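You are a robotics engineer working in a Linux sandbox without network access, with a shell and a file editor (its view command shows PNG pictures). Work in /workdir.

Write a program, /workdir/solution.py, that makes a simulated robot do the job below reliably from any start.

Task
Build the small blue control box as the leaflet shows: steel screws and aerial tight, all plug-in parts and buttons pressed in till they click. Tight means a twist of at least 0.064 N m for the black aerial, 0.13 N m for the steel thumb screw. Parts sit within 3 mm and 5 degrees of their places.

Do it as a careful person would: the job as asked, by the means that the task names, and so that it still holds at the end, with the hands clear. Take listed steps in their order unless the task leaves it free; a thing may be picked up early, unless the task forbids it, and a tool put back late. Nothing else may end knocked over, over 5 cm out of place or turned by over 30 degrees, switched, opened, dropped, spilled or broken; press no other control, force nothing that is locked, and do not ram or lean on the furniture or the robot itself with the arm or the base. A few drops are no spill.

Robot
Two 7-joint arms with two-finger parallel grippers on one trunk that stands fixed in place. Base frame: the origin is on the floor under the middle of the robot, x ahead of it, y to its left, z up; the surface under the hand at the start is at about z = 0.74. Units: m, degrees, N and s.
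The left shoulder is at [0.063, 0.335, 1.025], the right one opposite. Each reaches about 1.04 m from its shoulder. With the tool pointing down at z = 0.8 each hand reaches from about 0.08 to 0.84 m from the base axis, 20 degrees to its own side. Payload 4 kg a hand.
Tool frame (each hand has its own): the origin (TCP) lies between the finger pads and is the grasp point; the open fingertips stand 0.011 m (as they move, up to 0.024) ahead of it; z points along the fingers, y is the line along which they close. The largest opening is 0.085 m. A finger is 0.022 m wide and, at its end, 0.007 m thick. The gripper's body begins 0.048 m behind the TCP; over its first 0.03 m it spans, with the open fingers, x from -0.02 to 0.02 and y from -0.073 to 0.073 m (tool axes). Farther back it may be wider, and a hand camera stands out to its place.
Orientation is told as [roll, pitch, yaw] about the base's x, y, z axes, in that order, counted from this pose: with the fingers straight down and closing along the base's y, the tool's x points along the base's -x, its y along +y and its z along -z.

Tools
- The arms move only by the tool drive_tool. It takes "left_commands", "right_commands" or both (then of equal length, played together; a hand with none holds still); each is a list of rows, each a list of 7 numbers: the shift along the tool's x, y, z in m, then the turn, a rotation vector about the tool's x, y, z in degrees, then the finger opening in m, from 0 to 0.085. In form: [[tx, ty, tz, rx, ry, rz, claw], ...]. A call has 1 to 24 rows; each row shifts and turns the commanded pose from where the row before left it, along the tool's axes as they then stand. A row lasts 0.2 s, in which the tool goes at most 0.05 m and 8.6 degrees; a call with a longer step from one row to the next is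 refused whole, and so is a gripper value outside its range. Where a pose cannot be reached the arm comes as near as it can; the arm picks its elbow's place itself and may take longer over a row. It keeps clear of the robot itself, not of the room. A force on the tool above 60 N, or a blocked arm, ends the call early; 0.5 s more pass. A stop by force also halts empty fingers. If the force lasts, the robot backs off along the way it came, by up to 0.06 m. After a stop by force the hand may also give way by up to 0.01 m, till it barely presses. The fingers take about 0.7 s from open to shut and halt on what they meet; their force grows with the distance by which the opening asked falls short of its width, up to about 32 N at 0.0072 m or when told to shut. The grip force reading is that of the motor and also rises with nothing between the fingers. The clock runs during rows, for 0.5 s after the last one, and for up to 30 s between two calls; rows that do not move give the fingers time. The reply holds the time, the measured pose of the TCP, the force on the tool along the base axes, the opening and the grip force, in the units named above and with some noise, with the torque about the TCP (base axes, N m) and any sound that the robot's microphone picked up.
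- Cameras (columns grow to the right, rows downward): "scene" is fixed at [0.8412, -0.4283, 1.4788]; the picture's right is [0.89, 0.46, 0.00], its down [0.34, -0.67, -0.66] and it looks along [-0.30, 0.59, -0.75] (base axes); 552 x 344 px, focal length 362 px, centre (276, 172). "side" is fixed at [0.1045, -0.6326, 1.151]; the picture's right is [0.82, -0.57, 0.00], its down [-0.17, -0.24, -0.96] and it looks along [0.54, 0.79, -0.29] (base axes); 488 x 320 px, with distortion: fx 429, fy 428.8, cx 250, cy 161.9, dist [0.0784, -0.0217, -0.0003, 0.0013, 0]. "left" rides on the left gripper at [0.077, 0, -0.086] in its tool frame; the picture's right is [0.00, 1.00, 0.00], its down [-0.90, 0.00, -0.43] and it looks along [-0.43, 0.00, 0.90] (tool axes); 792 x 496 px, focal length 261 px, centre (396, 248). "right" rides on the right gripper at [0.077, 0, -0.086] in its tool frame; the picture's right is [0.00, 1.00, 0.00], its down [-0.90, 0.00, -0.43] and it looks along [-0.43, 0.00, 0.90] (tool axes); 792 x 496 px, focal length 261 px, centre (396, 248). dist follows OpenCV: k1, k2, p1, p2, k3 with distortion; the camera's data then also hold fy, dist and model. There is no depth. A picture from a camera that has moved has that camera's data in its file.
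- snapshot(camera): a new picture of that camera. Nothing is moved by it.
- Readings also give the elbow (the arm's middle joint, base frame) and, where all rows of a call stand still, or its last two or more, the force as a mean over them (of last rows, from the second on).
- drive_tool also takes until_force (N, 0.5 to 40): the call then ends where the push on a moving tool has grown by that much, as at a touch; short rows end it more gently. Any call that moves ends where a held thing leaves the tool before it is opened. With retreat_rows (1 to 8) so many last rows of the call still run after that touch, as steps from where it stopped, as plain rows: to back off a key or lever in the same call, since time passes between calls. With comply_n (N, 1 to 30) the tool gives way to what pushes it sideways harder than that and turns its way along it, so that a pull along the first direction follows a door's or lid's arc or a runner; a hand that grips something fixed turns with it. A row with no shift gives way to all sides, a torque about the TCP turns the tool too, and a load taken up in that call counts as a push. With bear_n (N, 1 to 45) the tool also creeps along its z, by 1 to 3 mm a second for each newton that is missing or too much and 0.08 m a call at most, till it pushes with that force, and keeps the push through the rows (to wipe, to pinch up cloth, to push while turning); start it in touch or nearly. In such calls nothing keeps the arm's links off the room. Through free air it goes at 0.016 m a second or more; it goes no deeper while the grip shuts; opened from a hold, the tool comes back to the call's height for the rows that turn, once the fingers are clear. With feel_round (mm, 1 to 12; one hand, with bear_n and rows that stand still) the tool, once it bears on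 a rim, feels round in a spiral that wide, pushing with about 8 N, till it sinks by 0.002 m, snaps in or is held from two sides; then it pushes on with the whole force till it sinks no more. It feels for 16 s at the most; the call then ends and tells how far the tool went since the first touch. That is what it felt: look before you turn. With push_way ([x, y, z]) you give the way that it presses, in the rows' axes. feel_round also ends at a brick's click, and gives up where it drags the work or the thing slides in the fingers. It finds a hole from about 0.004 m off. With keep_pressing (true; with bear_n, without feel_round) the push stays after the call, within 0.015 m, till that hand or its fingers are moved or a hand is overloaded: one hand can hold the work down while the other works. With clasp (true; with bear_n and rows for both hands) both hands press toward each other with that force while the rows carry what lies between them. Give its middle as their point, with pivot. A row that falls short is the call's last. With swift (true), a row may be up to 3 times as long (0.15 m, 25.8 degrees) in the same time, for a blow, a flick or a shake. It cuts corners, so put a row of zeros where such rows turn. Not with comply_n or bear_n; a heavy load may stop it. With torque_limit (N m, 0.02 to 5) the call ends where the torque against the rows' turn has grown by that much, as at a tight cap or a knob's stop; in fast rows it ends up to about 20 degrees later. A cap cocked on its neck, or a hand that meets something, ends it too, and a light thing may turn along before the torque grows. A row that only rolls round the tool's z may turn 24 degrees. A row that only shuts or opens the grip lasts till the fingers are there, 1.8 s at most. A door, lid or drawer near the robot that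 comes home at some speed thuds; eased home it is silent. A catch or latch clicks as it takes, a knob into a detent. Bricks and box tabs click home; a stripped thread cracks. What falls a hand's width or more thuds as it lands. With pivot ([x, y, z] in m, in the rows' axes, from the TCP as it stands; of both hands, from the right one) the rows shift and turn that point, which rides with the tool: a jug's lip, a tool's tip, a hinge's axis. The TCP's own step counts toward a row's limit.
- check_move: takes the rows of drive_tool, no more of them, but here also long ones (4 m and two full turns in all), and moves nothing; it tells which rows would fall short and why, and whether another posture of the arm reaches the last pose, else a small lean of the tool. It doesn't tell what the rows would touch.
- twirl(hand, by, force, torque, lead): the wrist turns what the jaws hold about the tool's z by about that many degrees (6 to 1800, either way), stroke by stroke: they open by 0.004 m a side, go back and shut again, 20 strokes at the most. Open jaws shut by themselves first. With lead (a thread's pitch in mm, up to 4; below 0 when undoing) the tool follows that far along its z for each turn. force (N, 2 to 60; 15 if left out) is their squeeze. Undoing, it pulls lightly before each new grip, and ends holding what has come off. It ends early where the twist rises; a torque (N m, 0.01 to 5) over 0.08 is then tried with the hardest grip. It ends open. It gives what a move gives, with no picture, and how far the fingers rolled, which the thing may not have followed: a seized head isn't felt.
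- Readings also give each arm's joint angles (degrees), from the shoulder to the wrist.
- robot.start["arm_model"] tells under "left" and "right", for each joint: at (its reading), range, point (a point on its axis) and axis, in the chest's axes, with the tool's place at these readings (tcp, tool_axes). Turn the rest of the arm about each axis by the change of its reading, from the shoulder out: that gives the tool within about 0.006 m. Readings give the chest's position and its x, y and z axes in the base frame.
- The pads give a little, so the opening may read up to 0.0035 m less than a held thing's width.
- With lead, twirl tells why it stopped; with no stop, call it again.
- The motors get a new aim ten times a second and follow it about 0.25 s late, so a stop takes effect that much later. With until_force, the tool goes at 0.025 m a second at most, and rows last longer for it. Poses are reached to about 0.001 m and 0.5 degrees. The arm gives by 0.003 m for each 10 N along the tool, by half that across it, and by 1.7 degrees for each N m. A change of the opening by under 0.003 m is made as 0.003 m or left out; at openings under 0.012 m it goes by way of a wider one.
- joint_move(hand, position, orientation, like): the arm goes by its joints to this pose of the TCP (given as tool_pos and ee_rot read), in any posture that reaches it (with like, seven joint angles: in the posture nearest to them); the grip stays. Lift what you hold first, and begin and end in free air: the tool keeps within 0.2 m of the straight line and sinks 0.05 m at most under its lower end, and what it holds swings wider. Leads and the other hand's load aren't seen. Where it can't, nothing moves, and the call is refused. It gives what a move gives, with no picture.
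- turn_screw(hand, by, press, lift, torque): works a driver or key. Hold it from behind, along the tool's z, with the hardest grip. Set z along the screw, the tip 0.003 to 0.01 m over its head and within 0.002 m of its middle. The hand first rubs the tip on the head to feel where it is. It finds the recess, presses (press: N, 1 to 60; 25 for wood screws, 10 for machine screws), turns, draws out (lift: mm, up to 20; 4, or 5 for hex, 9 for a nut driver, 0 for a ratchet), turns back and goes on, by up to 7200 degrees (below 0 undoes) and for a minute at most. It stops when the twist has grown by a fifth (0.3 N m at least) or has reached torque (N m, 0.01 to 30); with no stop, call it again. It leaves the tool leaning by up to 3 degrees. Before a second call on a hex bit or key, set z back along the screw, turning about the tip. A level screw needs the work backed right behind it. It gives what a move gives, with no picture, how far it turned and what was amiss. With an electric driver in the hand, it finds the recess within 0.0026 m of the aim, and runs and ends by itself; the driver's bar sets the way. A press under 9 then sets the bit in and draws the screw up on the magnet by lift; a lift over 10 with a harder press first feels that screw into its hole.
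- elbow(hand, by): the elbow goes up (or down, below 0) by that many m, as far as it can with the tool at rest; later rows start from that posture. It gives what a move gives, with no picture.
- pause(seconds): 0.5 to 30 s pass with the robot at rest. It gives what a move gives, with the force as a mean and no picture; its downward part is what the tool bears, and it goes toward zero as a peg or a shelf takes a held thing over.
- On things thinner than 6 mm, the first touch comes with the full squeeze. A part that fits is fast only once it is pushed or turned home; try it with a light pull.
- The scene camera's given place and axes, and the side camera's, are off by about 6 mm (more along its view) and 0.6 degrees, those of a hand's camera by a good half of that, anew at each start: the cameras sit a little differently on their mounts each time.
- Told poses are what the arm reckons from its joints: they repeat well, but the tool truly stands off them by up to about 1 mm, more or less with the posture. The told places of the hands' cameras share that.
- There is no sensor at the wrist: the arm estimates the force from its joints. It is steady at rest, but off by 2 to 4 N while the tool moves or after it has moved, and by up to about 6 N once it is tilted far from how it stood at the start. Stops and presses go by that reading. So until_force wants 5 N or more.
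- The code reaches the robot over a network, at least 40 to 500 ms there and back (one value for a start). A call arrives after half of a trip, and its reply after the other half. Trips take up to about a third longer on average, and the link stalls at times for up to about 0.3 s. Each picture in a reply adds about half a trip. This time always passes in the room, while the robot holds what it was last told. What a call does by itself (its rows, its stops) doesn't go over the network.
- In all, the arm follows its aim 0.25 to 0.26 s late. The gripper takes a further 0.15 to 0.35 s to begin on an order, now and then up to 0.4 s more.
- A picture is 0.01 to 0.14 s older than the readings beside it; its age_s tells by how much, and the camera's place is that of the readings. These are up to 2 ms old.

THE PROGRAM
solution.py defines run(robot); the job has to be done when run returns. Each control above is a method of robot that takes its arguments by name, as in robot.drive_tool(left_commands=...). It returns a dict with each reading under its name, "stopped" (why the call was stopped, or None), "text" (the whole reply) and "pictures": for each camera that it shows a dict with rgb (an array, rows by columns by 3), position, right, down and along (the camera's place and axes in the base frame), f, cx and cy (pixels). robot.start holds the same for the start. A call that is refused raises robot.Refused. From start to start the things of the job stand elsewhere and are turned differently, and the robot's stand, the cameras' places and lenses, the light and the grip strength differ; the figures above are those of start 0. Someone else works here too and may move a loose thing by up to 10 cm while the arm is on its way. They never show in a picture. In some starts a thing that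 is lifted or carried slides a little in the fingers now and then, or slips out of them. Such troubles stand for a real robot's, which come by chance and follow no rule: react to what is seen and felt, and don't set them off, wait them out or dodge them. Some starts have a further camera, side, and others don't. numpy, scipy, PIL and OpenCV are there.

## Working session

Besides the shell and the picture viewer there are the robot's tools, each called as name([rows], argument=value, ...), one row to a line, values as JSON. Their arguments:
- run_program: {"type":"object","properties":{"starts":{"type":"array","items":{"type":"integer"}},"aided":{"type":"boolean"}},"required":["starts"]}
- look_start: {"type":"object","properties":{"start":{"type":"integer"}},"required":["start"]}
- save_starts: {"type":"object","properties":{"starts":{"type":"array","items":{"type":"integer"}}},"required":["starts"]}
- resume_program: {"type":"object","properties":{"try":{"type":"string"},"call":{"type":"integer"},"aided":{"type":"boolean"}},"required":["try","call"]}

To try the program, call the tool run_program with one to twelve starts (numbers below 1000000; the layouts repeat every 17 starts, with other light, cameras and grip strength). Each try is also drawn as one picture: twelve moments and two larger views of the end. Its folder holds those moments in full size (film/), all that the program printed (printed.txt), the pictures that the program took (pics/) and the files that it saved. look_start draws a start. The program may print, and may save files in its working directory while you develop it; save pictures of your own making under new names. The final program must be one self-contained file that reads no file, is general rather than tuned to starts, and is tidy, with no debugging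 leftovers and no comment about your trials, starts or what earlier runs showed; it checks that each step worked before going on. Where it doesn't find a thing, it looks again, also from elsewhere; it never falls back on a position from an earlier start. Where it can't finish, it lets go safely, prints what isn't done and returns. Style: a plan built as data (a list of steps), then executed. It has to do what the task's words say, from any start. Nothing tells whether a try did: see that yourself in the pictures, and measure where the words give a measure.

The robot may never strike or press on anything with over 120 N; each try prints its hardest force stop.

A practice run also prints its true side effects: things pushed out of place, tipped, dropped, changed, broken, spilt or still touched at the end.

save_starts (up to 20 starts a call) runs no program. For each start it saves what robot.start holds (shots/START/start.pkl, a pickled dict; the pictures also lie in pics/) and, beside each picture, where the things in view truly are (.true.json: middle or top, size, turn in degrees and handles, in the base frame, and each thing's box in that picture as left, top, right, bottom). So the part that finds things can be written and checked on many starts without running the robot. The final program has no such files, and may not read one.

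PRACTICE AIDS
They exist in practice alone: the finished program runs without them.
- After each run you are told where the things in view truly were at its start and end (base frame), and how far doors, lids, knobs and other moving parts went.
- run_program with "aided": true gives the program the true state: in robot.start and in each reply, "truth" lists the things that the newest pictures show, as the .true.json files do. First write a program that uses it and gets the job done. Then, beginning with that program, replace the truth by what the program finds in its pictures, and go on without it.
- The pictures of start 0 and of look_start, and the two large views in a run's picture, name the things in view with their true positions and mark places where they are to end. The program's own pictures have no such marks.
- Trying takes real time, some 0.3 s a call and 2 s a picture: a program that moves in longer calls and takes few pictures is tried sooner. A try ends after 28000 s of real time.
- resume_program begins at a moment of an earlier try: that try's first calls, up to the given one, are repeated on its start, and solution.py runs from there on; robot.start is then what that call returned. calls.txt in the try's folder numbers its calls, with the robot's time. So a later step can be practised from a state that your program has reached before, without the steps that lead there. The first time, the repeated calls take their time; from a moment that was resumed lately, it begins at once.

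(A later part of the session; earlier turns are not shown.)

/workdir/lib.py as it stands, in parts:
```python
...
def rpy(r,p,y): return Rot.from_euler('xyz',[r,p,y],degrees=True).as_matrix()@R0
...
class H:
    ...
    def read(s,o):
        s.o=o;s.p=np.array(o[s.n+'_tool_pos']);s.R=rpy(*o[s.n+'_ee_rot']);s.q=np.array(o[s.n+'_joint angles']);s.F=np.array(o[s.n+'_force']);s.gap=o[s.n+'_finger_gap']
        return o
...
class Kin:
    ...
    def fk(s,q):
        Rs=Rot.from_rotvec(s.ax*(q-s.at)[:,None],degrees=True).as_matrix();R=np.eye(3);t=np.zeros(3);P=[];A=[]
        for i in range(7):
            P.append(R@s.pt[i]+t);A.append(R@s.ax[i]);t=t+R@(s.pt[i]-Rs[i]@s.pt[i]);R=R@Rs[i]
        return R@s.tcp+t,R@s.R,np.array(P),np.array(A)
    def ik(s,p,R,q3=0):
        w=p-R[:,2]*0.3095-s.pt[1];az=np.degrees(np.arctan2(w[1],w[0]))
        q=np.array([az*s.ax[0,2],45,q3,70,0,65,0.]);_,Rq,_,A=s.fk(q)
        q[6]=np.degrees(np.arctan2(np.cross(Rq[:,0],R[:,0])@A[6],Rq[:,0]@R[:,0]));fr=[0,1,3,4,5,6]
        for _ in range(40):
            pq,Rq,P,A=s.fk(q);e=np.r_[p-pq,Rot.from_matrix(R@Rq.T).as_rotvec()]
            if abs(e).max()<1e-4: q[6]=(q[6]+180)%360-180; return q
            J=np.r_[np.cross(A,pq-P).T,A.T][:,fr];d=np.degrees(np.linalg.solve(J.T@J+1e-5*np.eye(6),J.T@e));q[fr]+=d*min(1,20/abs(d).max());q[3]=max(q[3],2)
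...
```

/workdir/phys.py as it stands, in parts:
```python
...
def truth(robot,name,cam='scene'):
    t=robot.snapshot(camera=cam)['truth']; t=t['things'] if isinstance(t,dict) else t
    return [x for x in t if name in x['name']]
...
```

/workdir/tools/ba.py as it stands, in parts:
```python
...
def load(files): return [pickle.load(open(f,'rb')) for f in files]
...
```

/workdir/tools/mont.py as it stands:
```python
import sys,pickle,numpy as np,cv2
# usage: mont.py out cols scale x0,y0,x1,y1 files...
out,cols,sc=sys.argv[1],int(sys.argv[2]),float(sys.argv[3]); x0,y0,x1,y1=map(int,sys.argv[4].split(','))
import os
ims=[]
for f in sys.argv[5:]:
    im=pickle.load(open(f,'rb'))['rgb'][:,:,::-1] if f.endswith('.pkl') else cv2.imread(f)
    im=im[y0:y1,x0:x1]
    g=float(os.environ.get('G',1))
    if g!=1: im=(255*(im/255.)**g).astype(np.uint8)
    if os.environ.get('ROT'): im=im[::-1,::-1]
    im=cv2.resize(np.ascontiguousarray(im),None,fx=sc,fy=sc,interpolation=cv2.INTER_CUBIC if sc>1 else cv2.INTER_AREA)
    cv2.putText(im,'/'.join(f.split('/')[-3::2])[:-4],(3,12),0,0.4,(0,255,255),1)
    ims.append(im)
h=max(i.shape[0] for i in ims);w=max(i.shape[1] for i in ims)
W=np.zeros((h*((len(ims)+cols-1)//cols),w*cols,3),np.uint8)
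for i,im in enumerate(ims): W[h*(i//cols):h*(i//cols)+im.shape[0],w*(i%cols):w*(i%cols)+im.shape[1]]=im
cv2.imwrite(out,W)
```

```bash
cd /workdir && python - <<'E'
import pickle,numpy as np
from lib import *
np.set_printoptions(suppress=True,precision=3,linewidth=220)
d=pickle.load(open('shots/13/start.pkl','rb'))
for n in('left','right'):
    print(d['arm_model'][n]['range'])
k=Kin(d,'left'); print(d['left_elbow']); print(k.fk(np.zeros(7))[2],k.fk(np.zeros(7))[3])
print([ (s,np.round(pickle.load(open(f'shots/{s}/start.pkl','rb'))['left_joint angles'][:3])) for s in (13,30,47)])
q0=np.array(d['left_joint angles']);q1=k.ik(np.array([.36,.24,.95]),rpy(0,0,180))
print(q1)
for t in np.linspace(0,1,9):
    p,R,P,A=k.fk(q0+t*(q1-q0));print(p,P[3],P[5])
E
```

```text
[[-175.0, 175.0], [-126.0, 126.0], [-175.0, 175.0], [2.0, 145.0], [-175.0, 175.0], [-117.0, 117.0], [-175.0, 175.0]]
[[-175.0, 175.0], [-126.0, 126.0], [-175.0, 175.0], [2.0, 145.0], [-175.0, 175.0], [-117.0, 117.0], [-175.0, 175.0]]
[0.2442, 0.0741, 1.303]
[[0.06  0.33  0.896]
 [0.06  0.335 1.025]
 [0.06  0.341 1.235]
 [0.06  0.335 1.445]
 [0.06  0.329 1.654]
 [0.06  0.329 1.76 ]
 [0.06  0.328 1.927]] [[ 0.  0. -1.]
 [-0.  1.  0.]
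 [ 0. -0.  1.]
 [-0.  1.  0.]
 [ 0. -0.  1.]
 [-0.  1.  0.]
 [ 0. -0.  1.]]
[(13, array([-128.,  -48.,  -74.])), (30, array([33., 27., 55.])), (47, array([22., 24., 39.]))]
[ 16.427   7.755   0.    117.639   0.006  54.605 -16.421]
[0.451 0.304 1.052] [0.245 0.073 1.303] [0.45  0.304 1.362]
[0.419 0.277 1.101] [0.145 0.063 1.339] [0.377 0.264 1.408]
[0.389 0.269 1.134] [0.058 0.091 1.371] [0.314 0.263 1.434]
[0.367 0.274 1.145] [-0.002  0.145  1.398] [0.276 0.286 1.441]
[0.359 0.282 1.135] [-0.029  0.212  1.419] [0.268 0.313 1.429]
[0.361 0.284 1.104] [-0.021  0.275  1.434] [0.287 0.329 1.401]
[0.366 0.276 1.059] [0.014 0.319 1.443] [0.317 0.322 1.361]
[0.367 0.26  1.005] [0.065 0.335 1.445] [0.346 0.291 1.312]
[0.36 0.24 0.95] [0.116 0.319 1.442] [0.36 0.24 1.26]
```

```bash
mkdir -p /workdir/src /workdir/data && cd /workdir && cat > src/a_base.py <<'E'
"""Build the blue control box as its leaflet shows.

Lengths are millimetres and angles degrees; poses are 4 x 4 matrices in the base frame.
Things are found and measured by matching small solid models to the hand cameras' pictures.
"""
from dataclasses import dataclass, field
from itertools import product

import cv2
import numpy as np
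from scipy import ndimage
from scipy.spatial.transform import Rotation


class Trouble(Exception):
    """An action did not come out as it should."""


# ---------------------------------------------------------------- poses

X, Y, Z = np.eye(3)
DOWN = np.diag([-1.0, 1.0, -1.0, 1.0])


def shift(*offset):
    pose = np.eye(4)
    pose[:3, 3] = np.hstack(offset)
    return pose


def turn(axis, degrees=1.0):
    pose = np.eye(4)
    pose[:3, :3] = cv2.Rodrigues(np.radians(np.multiply(axis, float(degrees))))[0]
    return pose


def twist(six):
    """The pose made by three shifts and a rotation vector."""
    return shift(six[:3]) @ turn(six[3:])


def inverse(pose):
    return np.linalg.inv(pose)


def place(pose, points):
    return points @ pose[:3, :3].T + pose[:3, 3]


def unit(vectors):
    return vectors / (np.linalg.norm(vectors, axis=-1, keepdims=True) + 1e-9)


def angle(a, b):
    return np.degrees(np.arccos(np.clip(unit(a) @ unit(b), -1, 1)))


def rotation(pose):
    return Rotation.from_matrix(pose[:3, :3]).as_rotvec(degrees=True)


def heading(pose):
    return np.degrees(np.arctan2(pose[1, 0], pose[0, 0]))


def distance(a, b):
    return np.linalg.norm(a[:3, 3] - b[:3, 3])


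def hand_pose(x, y, z, yaw, lean=0.0):
    """Fingers down at this yaw, leaning about the line along which they close."""
    return shift(x, y, z) @ turn(Z, yaw) @ DOWN @ turn(Y, lean)

E
cat > src/k_kin.py <<'E'

# ---------------------------------------------------------------- arms

class Chain:
    """Kinematics of one arm, for many postures at a time."""

    def __init__(self, start, side):
        model = start['arm_model'][side]
        chest = shift(1000 * np.array(start['chest position']))
        chest[:3, :3] = np.transpose(start['chest axes'])
        tool = shift(1000 * np.array(model['tcp']))
        tool[:3, :3] = Rotation.from_matrix(np.transpose(model['tool_axes'])).as_matrix()
        self.tool = chest @ tool
        self.zero = np.array(model['at'])
        self.limits = np.array(model['range'])
        self.points = place(chest, 1000 * np.array(model['point']))
        self.axes = unit(np.array(model['axis'])) @ chest[:3, :3].T
        self.shoulder = self.points[1]
        self.hand_length = np.linalg.norm(self.tool[:3, 3] - self.points[5])
        self.reach = np.linalg.norm(np.diff(self.points[[1, 3, 5]], axis=0), axis=1).sum()

    def forward(self, postures):
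        """Tool poses, joint places and joint axes."""
        frame = np.tile(np.eye(4), (len(postures), 1, 1))
        points, axes = [], []
        for change, point, axis in zip(np.radians(postures - self.zero).T, self.points, self.axes):
            points.append(frame[:, :3, :3] @ point + frame[:, :3, 3])
            axes.append(frame[:, :3, :3] @ axis)
            cross = np.cross(np.eye(3), axis)
            spin = np.sin(change)[:, None, None] * cross + (1 - np.cos(change))[:, None, None] * (cross @ cross)
            step = np.tile(np.eye(4), (len(postures), 1, 1))
            step[:, :3, :3] += spin
            step[:, :3, 3] = -spin @ point
            frame = frame @ step
        return frame @ self.tool, np.stack(points, 1), np.stack(axes, 1)

    def solve(self, poses, swivel=0.0):
        """Elbow-up postures for the poses, and which of them keep well within the joints' ranges."""
        poses = np.asarray(poses)
        wrist = poses[:, :3, 3] - self.hand_length * poses[:, :3, 2] - self.shoulder
        q = np.tile([0.0, 45.0, swivel, 70.0, 0.0, 65.0, 0.0], (len(poses), 1))
        q[:, 0] = np.degrees(np.arctan2(wrist[:, 1], wrist[:, 0])) * self.axes[0, 2]
        now, _, axes = self.forward(q)
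        q[:, 6] = np.degrees(np.arctan2(np.sum(np.cross(now[:, :3, 0], poses[:, :3, 0]) * axes[:, 6], 1),
                                        np.sum(now[:, :3, 0] * poses[:, :3, 0], 1)))
        free = [0, 1, 3, 4, 5, 6]
        for _ in range(16):
            now, points, axes = self.forward(q)
            spin = Rotation.from_matrix(poses[:, :3, :3] @ now[:, :3, :3].transpose(0, 2, 1)).as_rotvec()
            error = np.hstack([(poses - now)[:, :3, 3] / 1000, spin])
            solved = np.abs(error).max(1) < 3e-4
            if solved.all():
                break
            rates = np.concatenate([np.cross(axes, now[:, None, :3, 3] - points) / 1000, axes], 2)[:, free]
            step = np.linalg.solve(rates @ rates.transpose(0, 2, 1) + 1e-5 * np.eye(6), rates @ error[..., None])
            step = np.degrees(step[..., 0])
            q[:, free] += step * np.minimum(1, 20 / (np.abs(step).max(1, keepdims=True) + 1e-9))
            q[:, 3] = np.maximum(q[:, 3], self.limits[3, 0])
        q[:, 6] = (q[:, 6] + 180) % 360 - 180
        margin = np.array([5, 5, 5, 14, 5, 5, 7])
        return q, solved & np.all((q > self.limits[:, 0] + margin) & (q < self.limits[:, 1] - margin), 1)

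E
cat > solution.py <<'E'
import sys,pickle,os
exec(open('/workdir/src/a_base.py').read()+open('/workdir/src/k_kin.py').read())
def run(robot):
    out=[];truth={}
    def jm(side,T):
        q,ok=Chain(robot.start,side).solve([T])
        if not ok[0]: print('ik',side,T[:3,3],q)
        return robot.joint_move(hand=side,position=(T[:3,3]/1000).tolist(),orientation=Rotation.from_matrix((T@DOWN)[:3,:3]).as_euler('xyz',degrees=True).tolist(),like=q[0].tolist())
    def addt(o):
        t=o['truth']; t=t['things'] if isinstance(t,dict) else t
        for x in t: truth[x['name'],tuple(np.round(x['centre'],2)) if 'screw' in x['name'] or 'jaw' in x['name'] else 0]=x
    addt(robot.start)
    jm('right',hand_pose(300,-380,1000,180))
    for side,y,xs in(('left',220,1),('right',-100,-1)):
        for x,lean in((340,0),(470,0),(600,0),(690,20))[::-1]:
            jm(side,hand_pose(x,y,920,180,lean));r=robot.pause(seconds=.5);o=robot.snapshot(camera=side);addt(o)
            d=dict(o['pictures'][side]);d.update(side=side,tool=r[side+'_tool_pos'],rot=r[side+'_ee_rot'],gap=r[side+'_finger_gap'],truth=o['truth']);out.append(d)
        if side=='left': jm('left',hand_pose(250,270,1000,180))
    pickle.dump(dict(views=out,truth=list(truth.values()),start={k:v for k,v in robot.start.items() if k!='pictures'}),open('survey.pkl','wb'))
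E
python - <<'E'
import pickle
exec(open('/workdir/src/a_base.py').read()+open('/workdir/src/k_kin.py').read())
np.set_printoptions(suppress=True,precision=1,linewidth=200)
d=pickle.load(open('/workdir/shots/13/start.pkl','rb'))
import time
for side,y in(('left',220),('right',-100)):
    c=Chain(d,side);T=[hand_pose(x,y,920,180,l) for x,l in((340,0),(470,0),(600,0),(690,20))]+[hand_pose(250,270,1000,180),hand_pose(300,-380,1000,180)]
    t=time.time();print(c.solve(T),time.time()-t,c.reach,c.hand_length);print(T[3][:3,2])
E
```

```text
(array([[ 21.2,   9.2,   0. , 122.8,   0. ,  47.9, -21.2],
       [ 14.8,  23.5,   0. , 101.7,   0. ,  54.8, -14.8],
       [ 11.4,  38.6,   0. ,  74.7,   0. ,  66.7, -11.4],
       [ 11.7,  37.7,   0. ,  80.1,   5.9,  42.7, -15.3],
       [ 17.1, -12.2,   0. , 125.9,   0. ,  66.3, -17.1],
       [ 71.2, 133.9,   0. ,  42. ,   0. , 207.1, -71.2]]), array([ True,  True,  True,  True,  True, False])) 0.018143177032470703 735.2468196338507 309.50143779956824
[ 0.3 -0.  -0.9]
(array([[ 39.2,  16.4,   0. , 112.8,   0. ,  50.8, -39.2],
       [ 29.1,  28.7,   0. ,  92.8,   0. ,  58.5, -29.2],
       [ 23. ,  43.4,   0. ,  65.3,   0. ,  71.3, -23. ],
       [ 23.6,  42.4,   0. ,  70.9,  10.5,  48.7, -29.3],
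       [ 72.3,  48.5,   0. ,  40.4,   0. ,  91.1, -72.3],
       [-12.1,  -5.4,   0. , 120.6,   0. ,  64.7,  12. ]]), array([ True,  True,  True,  True,  True,  True])) 0.006145000457763672 735.1276675643551 309.5004038769578
[ 0.3 -0.  -0.9]
```

run_program(starts=[18,19,20,21,22,23,24,25,13], aided=true)

```text
start 18: the program ran to its end; ended at 47 s after 26 calls; force stops 0; side effects: none; picture: runs/019_start18/film.png
truly, at the start (base frame, m): blue control box middle [0.605, 0.06, 0.762], turned -90.0 degrees; circuit board middle [0.529, 0.217, 0.762], turned 23.0 degrees; blue box lid middle [0.426, 0.027, 0.756], turned -8.0 degrees; orange relay middle [0.421, 0.245, 0.753], turned -136.0 degrees; radio card middle [0.659, 0.277, 0.759], turned -93.0 degrees; battery pack middle [0.793, 0.343, 0.754], turned -57.0 degrees; steel thumb screw middle [0.733, -0.005, 0.752], turned 22.0 degrees; steel thumb screw middle [0.756, 0.187, 0.752], turned 105.0 degrees; marker tile middle [0.714, 0.061, 0.747], turned -78.0 degrees; green run button middle [0.728, 0.12, 0.747], turned 91.0 degrees; white home button middle [0.687, -0.076, 0.747], turned -66.0 degrees; black grip button middle [0.505, -0.151, 0.747], turned 5.0 degrees; red stop mushroom middle [0.416, -0.114, 0.754], turned -26.0 degrees; black aerial middle [0.696, 0.192, 0.791], turned -93.0 degrees; board rest middle [0.5, 0.232, 0.746], turned -113.0 degrees; brass pinion middle [0.525, -0.345, 0.75], turned -90.0 degrees
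truly, at the end (base frame, m): blue control box middle [0.605, 0.06, 0.762], turned -90.0 degrees; circuit board middle [0.529, 0.217, 0.762], turned 23.0 degrees; blue box lid middle [0.426, 0.027, 0.756], turned -8.0 degrees; orange relay middle [0.421, 0.245, 0.753], turned -136.0 degrees; radio card middle [0.659, 0.277, 0.759], turned -93.0 degrees; battery pack middle [0.793, 0.343, 0.754], turned -57.0 degrees; steel thumb screw middle [0.733, -0.005, 0.752], turned 22.0 degrees; steel thumb screw middle [0.756, 0.187, 0.752], turned 105.0 degrees; marker tile middle [0.714, 0.061, 0.747], turned -78.0 degrees; green run button middle [0.728, 0.12, 0.747], turned 91.0 degrees; white home button middle [0.687, -0.076, 0.747], turned -66.0 degrees; black grip button middle [0.505, -0.151, 0.747], turned 5.0 degrees; red stop mushroom middle [0.416, -0.114, 0.754], turned -26.0 degrees; black aerial middle [0.696, 0.192, 0.791], turned -93.0 degrees; brass pinion middle [0.525, -0.345, 0.75], turned -90.0 degrees; board rest middle [0.5, 0.232, 0.746], turned -113.0 degrees

start 19: the program ran to its end; ended at 49 s after 26 calls; force stops 0; side effects: none; picture: runs/019_start19/film.png
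truly, at the start (base frame, m): blue control box middle [0.674, 0.165, 0.762], turned -94.0 degrees; circuit board middle [0.513, 0.162, 0.75], turned -65.0 degrees; blue box lid middle [0.711, -0.026, 0.756], turned -80.0 degrees; orange relay middle [0.523, 0.263, 0.753], turned -112.0 degrees; radio card middle [0.733, 0.379, 0.759], turned -101.0 degrees; battery pack middle [0.794, 0.165, 0.754], turned -26.0 degrees; steel thumb screw middle [0.582, 0.471, 0.752], turned -127.0 degrees; steel thumb screw middle [0.554, 0.388, 0.752], turned -83.0 degrees; marker tile middle [0.609, -0.123, 0.747], turned -133.0 degrees; green run button middle [0.555, -0.013, 0.747], turned 30.0 degrees; white home button middle [0.786, 0.221, 0.747], turned 98.0 degrees; black grip button middle [0.767, -0.165, 0.747], turned -34.0 degrees; red stop mushroom middle [0.475, -0.127, 0.754], turned -11.0 degrees; black aerial middle [0.759, 0.29, 0.791], turned -101.0 degrees; board rest middle [0.58, 0.325, 0.746], turned -90.0 degrees; brass pinion middle [0.575, -0.245, 0.75], turned -90.0 degrees
truly, at the end (base frame, m): blue control box middle [0.674, 0.165, 0.762], turned -94.0 degrees; circuit board middle [0.513, 0.162, 0.75], turned -65.0 degrees; blue box lid middle [0.711, -0.026, 0.756], turned -80.0 degrees; orange relay middle [0.523, 0.263, 0.753], turned -112.0 degrees; radio card middle [0.733, 0.379, 0.759], turned -101.0 degrees; battery pack middle [0.794, 0.165, 0.754], turned -26.0 degrees; steel thumb screw middle [0.582, 0.471, 0.752], turned -127.0 degrees; steel thumb screw middle [0.554, 0.388, 0.752], turned -83.0 degrees; marker tile middle [0.609, -0.123, 0.747], turned -133.0 degrees; green run button middle [0.555, -0.013, 0.747], turned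 30.0 degrees; white home button middle [0.786, 0.221, 0.747], turned 98.0 degrees; black grip button middle [0.767, -0.165, 0.747], turned -34.0 degrees; red stop mushroom middle [0.475, -0.127, 0.754], turned -11.0 degrees; black aerial middle [0.759, 0.29, 0.791], turned -101.0 degrees; brass pinion middle [0.575, -0.245, 0.75], turned -90.0 degrees; gripper motor middle [0.575, -0.32, 0.764], turned -82.0 degrees

start 20: the program ran to its end; ended at 52 s after 26 calls; force stops 0; side effects: none; picture: runs/019_start20/film.png
truly, at the start (base frame, m): blue control box middle [0.684, 0.02, 0.762], turned 176.0 degrees; circuit board middle [0.406, 0.214, 0.75], turned -94.0 degrees; blue box lid middle [0.495, -0.195, 0.756], turned -6.0 degrees; orange relay middle [0.537, 0.037, 0.753], turned -31.0 degrees; radio card middle [0.645, 0.283, 0.759], turned -116.0 degrees; battery pack middle [0.468, 0.318, 0.754], turned -136.0 degrees; steel thumb screw middle [0.739, 0.368, 0.752], turned 24.0 degrees; steel thumb screw middle [0.477, 0.108, 0.752], turned 180.0 degrees; marker tile middle [0.483, -0.037, 0.747], turned -103.0 degrees; green run button middle [0.496, -0.094, 0.747], turned -97.0 degrees; white home button middle [0.413, 0.031, 0.747], turned 11.0 degrees; black grip button middle [0.674, 0.119, 0.747], turned 94.0 degrees; red stop mushroom middle [0.661, -0.112, 0.754], turned -84.0 degrees; black aerial middle [0.647, 0.19, 0.791], turned -116.0 degrees; brass pinion middle [0.525, -0.345, 0.75], turned -90.0 degrees; toothed jaw middle [0.601, -0.357, 0.773], turned -85.0 degrees
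truly, at the end (base frame, m): blue control box middle [0.684, 0.02, 0.762], turned 176.0 degrees; circuit board middle [0.406, 0.214, 0.75], turned -94.0 degrees; blue box lid middle [0.495, -0.195, 0.756], turned -6.0 degrees; orange relay middle [0.537, 0.037, 0.753], turned -31.0 degrees; radio card middle [0.645, 0.283, 0.759], turned -116.0 degrees; battery pack middle [0.468, 0.318, 0.754], turned -136.0 degrees; steel thumb screw middle [0.739, 0.368, 0.752], turned 24.0 degrees; steel thumb screw middle [0.477, 0.108, 0.752], turned 180.0 degrees; marker tile middle [0.483, -0.037, 0.747], turned -103.0 degrees; green run button middle [0.496, -0.094, 0.747], turned -97.0 degrees; white home button middle [0.413, 0.031, 0.747], turned 11.0 degrees; black grip button middle [0.674, 0.119, 0.747], turned 94.0 degrees; red stop mushroom middle [0.661, -0.112, 0.754], turned -84.0 degrees; black aerial middle [0.647, 0.19, 0.791], turned -116.0 degrees; brass pinion middle [0.525, -0.345, 0.75], turned -90.0 degrees; board rest middle [0.53, 0.225, 0.746], turned -90.0 degrees

start 21: the program ran to its end; ended at 45 s after 26 calls; force stops 0; side effects: none; picture: runs/019_start21/film.png
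truly, at the start (base frame, m): blue control box middle [0.738, 0.147, 0.762], turned 89.0 degrees; circuit board middle [0.521, 0.254, 0.75], turned -39.0 degrees; blue box lid middle [0.775, -0.075, 0.756], turned -73.0 degrees; orange relay middle [0.611, 0.121, 0.753], turned 127.0 degrees; radio card middle [0.773, 0.414, 0.759], turned -101.0 degrees; battery pack middle [0.656, 0.442, 0.754], turned -31.0 degrees; steel thumb screw middle [0.569, 0.117, 0.752], turned 55.0 degrees; steel thumb screw middle [0.742, 0.263, 0.752], turned 126.0 degrees; marker tile middle [0.583, 0.007, 0.747], turned -153.0 degrees; green run button middle [0.506, -0.087, 0.747], turned -177.0 degrees; white home button middle [0.614, 0.234, 0.747], turned -23.0 degrees; black grip button middle [0.556, 0.064, 0.747], turned -158.0 degrees; red stop mushroom middle [0.616, -0.179, 0.754], turned -118.0 degrees; black aerial middle [0.798, 0.324, 0.791], turned -101.0 degrees; brass pinion middle [0.625, -0.245, 0.75], turned -90.0 degrees; board rest middle [0.63, 0.325, 0.746], turned -90.0 degrees
truly, at the end (base frame, m): blue control box middle [0.738, 0.147, 0.762], turned 89.0 degrees; circuit board middle [0.521, 0.254, 0.75], turned -39.0 degrees; blue box lid middle [0.775, -0.075, 0.756], turned -73.0 degrees; orange relay middle [0.611, 0.121, 0.753], turned 127.0 degrees; radio card middle [0.773, 0.414, 0.759], turned -101.0 degrees; battery pack middle [0.656, 0.442, 0.754], turned -31.0 degrees; steel thumb screw middle [0.569, 0.117, 0.752], turned 55.0 degrees; steel thumb screw middle [0.742, 0.263, 0.752], turned 126.0 degrees; marker tile middle [0.583, 0.007, 0.747], turned -153.0 degrees; green run button middle [0.506, -0.087, 0.747], turned -177.0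 degrees; white home button middle [0.614, 0.234, 0.747], turned -23.0 degrees; black grip button middle [0.556, 0.064, 0.747], turned -158.0 degrees; red stop mushroom middle [0.616, -0.179, 0.754], turned -118.0 degrees; black aerial middle [0.798, 0.324, 0.791], turned -101.0 degrees; brass pinion middle [0.625, -0.245, 0.75], turned -90.0 degrees; gripper motor middle [0.625, -0.32, 0.764], turned -82.0 degrees

start 22: the program ran to its end; ended at 46 s after 26 calls; force stops 0; side effects: none; picture: runs/019_start22/film.png
truly, at the start (base frame, m): blue control box middle [0.675, 0.02, 0.762], turned -81.0 degrees; circuit board middle [0.452, -0.043, 0.75], turned -124.0 degrees; blue box lid middle [0.645, -0.189, 0.756], turned -69.0 degrees; orange relay middle [0.463, 0.08, 0.753], turned 127.0 degrees; radio card middle [0.741, 0.264, 0.759], turned -85.0 degrees; battery pack middle [0.571, 0.151, 0.754], turned -26.0 degrees; steel thumb screw middle [0.647, 0.293, 0.752], turned 84.0 degrees; steel thumb screw middle [0.477, 0.232, 0.752], turned -30.0 degrees; marker tile middle [0.792, 0.029, 0.747], turned -39.0 degrees; green run button middle [0.509, -0.014, 0.747], turned -178.0 degrees; white home button middle [0.651, 0.147, 0.747], turned 5.0 degrees; black grip button middle [0.513, -0.279, 0.747], turned -91.0 degrees; red stop mushroom middle [0.786, -0.061, 0.754], turned -41.0 degrees; black aerial middle [0.791, 0.185, 0.791], turned -85.0 degrees; board rest middle [0.58, 0.225, 0.746], turned -90.0 degrees; small parts holder middle [0.764, 0.237, 0.751], turned -85.0 degrees
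truly, at the end (base frame, m): blue control box middle [0.675, 0.02, 0.762], turned -81.0 degrees; circuit board middle [0.452, -0.043, 0.75], turned -124.0 degrees; blue box lid middle [0.645, -0.189, 0.756], turned -69.0 degrees; orange relay middle [0.463, 0.08, 0.753], turned 127.0 degrees; radio card middle [0.741, 0.264, 0.759], turned -85.0 degrees; battery pack middle [0.571, 0.151, 0.754], turned -26.0 degrees; steel thumb screw middle [0.647, 0.293, 0.752], turned 84.0 degrees; steel thumb screw middle [0.477, 0.232, 0.752], turned -30.0 degrees; marker tile middle [0.792, 0.029, 0.747], turned -39.0 degrees; green run button middle [0.509, -0.014, 0.747], turned -178.0 degrees; white home button middle [0.651, 0.147, 0.747], turned 5.0 degrees; black grip button middle [0.513, -0.279, 0.747], turned -91.0 degrees; red stop mushroom middle [0.786, -0.061, 0.754], turned -41.0 degrees; black aerial middle [0.791, 0.185, 0.791], turned -85.0 degrees; brass pinion middle [0.575, -0.345, 0.75], turned -90.0 degrees; board rest middle [0.58, 0.225, 0.746], turned -90.0 degrees

start 23: the program ran to its end; ended at 50 s after 26 calls; force stops 0; side effects: none; picture: runs/019_start23/film.png
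truly, at the start (base frame, m): blue control box middle [0.402, 0.055, 0.762], turned -92.0 degrees; circuit board middle [0.465, 0.357, 0.75], turned -91.0 degrees; blue box lid middle [0.598, -0.229, 0.756], turned 1.0 degrees; orange relay middle [0.546, -0.044, 0.753], turned -79.0 degrees; radio card middle [0.673, 0.293, 0.759], turned -93.0 degrees; battery pack middle [0.591, 0.065, 0.754], turned -23.0 degrees; steel thumb screw middle [0.512, 0.155, 0.752], turned -95.0 degrees; steel thumb screw middle [0.462, 0.257, 0.752], turned 145.0 degrees; marker tile middle [0.601, 0.24, 0.747], turned 176.0 degrees; green run button middle [0.38, -0.197, 0.747], turned -139.0 degrees; white home button middle [0.441, -0.105, 0.747], turned 42.0 degrees; black grip button middle [0.575, -0.139, 0.747], turned 157.0 degrees; red stop mushroom middle [0.708, -0.039, 0.754], turned 158.0 degrees; black aerial middle [0.71, 0.208, 0.791], turned -93.0 degrees; brass pinion middle [0.525, -0.345, 0.75], turned -90.0 degrees; toothed jaw middle [0.601, -0.357, 0.773], turned -85.0 degrees
truly, at the end (base frame, m): blue control box middle [0.402, 0.055, 0.762], turned -92.0 degrees; circuit board middle [0.465, 0.357, 0.75], turned -91.0 degrees; blue box lid middle [0.598, -0.229, 0.756], turned 1.0 degrees; orange relay middle [0.546, -0.044, 0.753], turned -79.0 degrees; radio card middle [0.673, 0.293, 0.759], turned -93.0 degrees; battery pack middle [0.591, 0.065, 0.754], turned -23.0 degrees; steel thumb screw middle [0.512, 0.155, 0.752], turned -95.0 degrees; steel thumb screw middle [0.462, 0.257, 0.752], turned 145.0 degrees; marker tile middle [0.601, 0.24, 0.747], turned 176.0 degrees; green run button middle [0.38, -0.197, 0.747], turned -139.0 degrees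; white home button middle [0.441, -0.105, 0.747], turned 42.0 degrees; black grip button middle [0.575, -0.139, 0.747], turned 157.0 degrees; red stop mushroom middle [0.708, -0.039, 0.754], turned 158.0 degrees; black aerial middle [0.71, 0.208, 0.791], turned -93.0 degrees; brass pinion middle [0.525, -0.345, 0.75], turned -90.0 degrees; board rest middle [0.53, 0.225, 0.746], turned -90.0 degrees

start 24: the program ran to its end; ended at 49 s after 26 calls; force stops 0; side effects: none; picture: runs/019_start24/film.png
truly, at the start (base frame, m): blue control box middle [0.697, 0.054, 0.762], turned 120.0 degrees; circuit board middle [0.422, 0.011, 0.75], turned -171.0 degrees; blue box lid middle [0.639, -0.181, 0.756], turned -68.0 degrees; orange relay middle [0.617, 0.225, 0.753], turned -15.0 degrees; radio card middle [0.72, 0.279, 0.759], turned -100.0 degrees; battery pack middle [0.424, 0.209, 0.754], turned -105.0 degrees; steel thumb screw middle [0.581, -0.04, 0.752], turned -7.0 degrees; steel thumb screw middle [0.434, 0.146, 0.752], turned 171.0 degrees; marker tile middle [0.548, 0.13, 0.747], turned 149.0 degrees; green run button middle [0.499, 0.046, 0.747], turned 104.0 degrees; white home button middle [0.553, 0.035, 0.747], turned -15.0 degrees; black grip button middle [0.446, -0.067, 0.747], turned -166.0 degrees; red stop mushroom middle [0.494, -0.145, 0.754], turned -139.0 degrees; black aerial middle [0.747, 0.191, 0.791], turned -100.0 degrees; board rest middle [0.53, 0.225, 0.746], turned -90.0 degrees; brass pinion middle [0.525, -0.345, 0.75], turned -90.0 degrees
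truly, at the end (base frame, m): blue control box middle [0.697, 0.054, 0.762], turned 120.0 degrees; circuit board middle [0.422, 0.011, 0.75], turned -171.0 degrees; blue box lid middle [0.639, -0.181, 0.756], turned -68.0 degrees; orange relay middle [0.617, 0.225, 0.753], turned -15.0 degrees; radio card middle [0.72, 0.279, 0.759], turned -100.0 degrees; battery pack middle [0.424, 0.209, 0.754], turned -105.0 degrees; steel thumb screw middle [0.581, -0.04, 0.752], turned -7.0 degrees; steel thumb screw middle [0.434, 0.146, 0.752], turned 171.0 degrees; marker tile middle [0.548, 0.13, 0.747], turned 149.0 degrees; green run button middle [0.499, 0.046, 0.747], turned 104.0 degrees; white home button middle [0.553, 0.035, 0.747], turned -15.0 degrees; black grip button middle [0.446, -0.067, 0.747], turned -166.0 degrees; red stop mushroom middle [0.494, -0.145, 0.754], turned -139.0 degrees; black aerial middle [0.747, 0.191, 0.791], turned -100.0 degrees; brass pinion middle [0.525, -0.345, 0.75], turned -90.0 degrees; board rest middle [0.53, 0.225, 0.746], turned -90.0 degrees

start 25: the program ran to its end; ended at 50 s after 26 calls; force stops 0; side effects: none; picture: runs/019_start25/film.png
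truly, at the start (base frame, m): blue control box middle [0.661, 0.06, 0.762], turned 91.0 degrees; circuit board middle [0.484, 0.294, 0.759], turned 28.0 degrees; blue box lid middle [0.692, -0.139, 0.756], turned -93.0 degrees; orange relay middle [0.582, 0.355, 0.753], turned 21.0 degrees; radio card middle [0.676, 0.301, 0.759], turned -93.0 degrees; battery pack middle [0.381, 0.248, 0.754], turned -43.0 degrees; steel thumb screw middle [0.51, 0.153, 0.752], turned 104.0 degrees; steel thumb screw middle [0.541, 0.045, 0.752], turned -10.0 degrees; marker tile middle [0.554, -0.115, 0.747], turned -119.0 degrees; green run button middle [0.549, -0.205, 0.747], turned 131.0 degrees; white home button middle [0.524, -0.041, 0.747], turned 3.0 degrees; black grip button middle [0.382, 0.001, 0.747], turned -179.0 degrees; red stop mushroom middle [0.434, -0.082, 0.754], turned -118.0 degrees; black aerial middle [0.715, 0.216, 0.791], turned -93.0 degrees; board rest middle [0.51, 0.245, 0.746], turned -100.0 degrees; brass pinion middle [0.525, -0.345, 0.75], turned -90.0 degrees
truly, at the end (base frame, m): blue control box middle [0.661, 0.06, 0.762], turned 91.0 degrees; circuit board middle [0.484, 0.294, 0.759], turned 28.0 degrees; blue box lid middle [0.692, -0.139, 0.756], turned -93.0 degrees; orange relay middle [0.582, 0.355, 0.753], turned 21.0 degrees; radio card middle [0.676, 0.301, 0.759], turned -93.0 degrees; battery pack middle [0.381, 0.248, 0.754], turned -43.0 degrees; steel thumb screw middle [0.51, 0.153, 0.752], turned 104.0 degrees; steel thumb screw middle [0.541, 0.045, 0.752], turned -10.0 degrees; marker tile middle [0.554, -0.115, 0.747], turned -119.0 degrees; green run button middle [0.549, -0.205, 0.747], turned 131.0 degrees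; white home button middle [0.524, -0.041, 0.747], turned 3.0 degrees; black grip button middle [0.382, 0.001, 0.747], turned -179.0 degrees; red stop mushroom middle [0.434, -0.082, 0.754], turned -118.0 degrees; black aerial middle [0.715, 0.216, 0.791], turned -93.0 degrees; brass pinion middle [0.525, -0.345, 0.75], turned -90.0 degrees; board rest middle [0.51, 0.245, 0.746], turned -100.0 degrees

start 13: the program ran to its end; ended at 42 s after 26 calls; force stops 0; side effects: none; picture: runs/019_start13/film.png
truly, at the start (base frame, m): blue control box middle [0.635, 0.056, 0.762], turned 172.0 degrees; circuit board middle [0.591, 0.283, 0.758], turned -166.0 degrees; blue box lid middle [0.643, -0.121, 0.756], turned -45.0 degrees; orange relay middle [0.405, 0.178, 0.753], turned -94.0 degrees; radio card middle [0.68, 0.283, 0.759], turned -90.0 degrees; battery pack middle [0.504, 0.088, 0.754], turned 142.0 degrees; steel thumb screw middle [0.757, 0.321, 0.752], turned 162.0 degrees; steel thumb screw middle [0.786, 0.263, 0.752], turned 136.0 degrees; marker tile middle [0.51, -0.114, 0.747], turned 131.0 degrees; green run button middle [0.561, -0.268, 0.747], turned 147.0 degrees; white home button middle [0.465, -0.04, 0.747], turned 127.0 degrees; black grip button middle [0.514, -0.223, 0.747], turned -80.0 degrees; red stop mushroom middle [0.404, 0.079, 0.754], turned -118.0 degrees; black aerial middle [0.722, 0.2, 0.791], turned -90.0 degrees; board rest middle [0.533, 0.286, 0.746], turned -104.0 degrees; brass pinion middle [0.525, -0.345, 0.75], turned -90.0 degrees
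truly, at the end (base frame, m): blue control box middle [0.635, 0.056, 0.762], turned 172.0 degrees; circuit board middle [0.591, 0.283, 0.758], turned -166.0 degrees; blue box lid middle [0.643, -0.121, 0.756], turned -45.0 degrees; orange relay middle [0.405, 0.178, 0.753], turned -94.0 degrees; radio card middle [0.68, 0.283, 0.759], turned -90.0 degrees; battery pack middle [0.504, 0.088, 0.754], turned 142.0 degrees; steel thumb screw middle [0.757, 0.321, 0.752], turned 162.0 degrees; steel thumb screw middle [0.786, 0.263, 0.752], turned 136.0 degrees; marker tile middle [0.51, -0.114, 0.747], turned 131.0 degrees; green run button middle [0.561, -0.268, 0.747], turned 147.0 degrees; white home button middle [0.465, -0.04, 0.747], turned 127.0 degrees; black grip button middle [0.514, -0.223, 0.747], turned -80.0 degrees; red stop mushroom middle [0.404, 0.079, 0.754], turned -118.0 degrees; black aerial middle [0.722, 0.2, 0.791], turned -90.0 degrees; brass pinion middle [0.525, -0.345, 0.75], turned -90.0 degrees; board rest middle [0.533, 0.286, 0.746], turned -104.0 degrees
```

```bash
cd /workdir && for s in 18 19 20 21 22 23 24 25 13; do cp runs/019_start$s/survey.pkl data/s$s.pkl; done; python tools/mont.py view/m.png 3 0.8 0,0,792,496 $(ls runs/019_start22/pics/*.png | tail -8) runs/019_start22/pics/000_scene.png
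```

```text
(no output)
```

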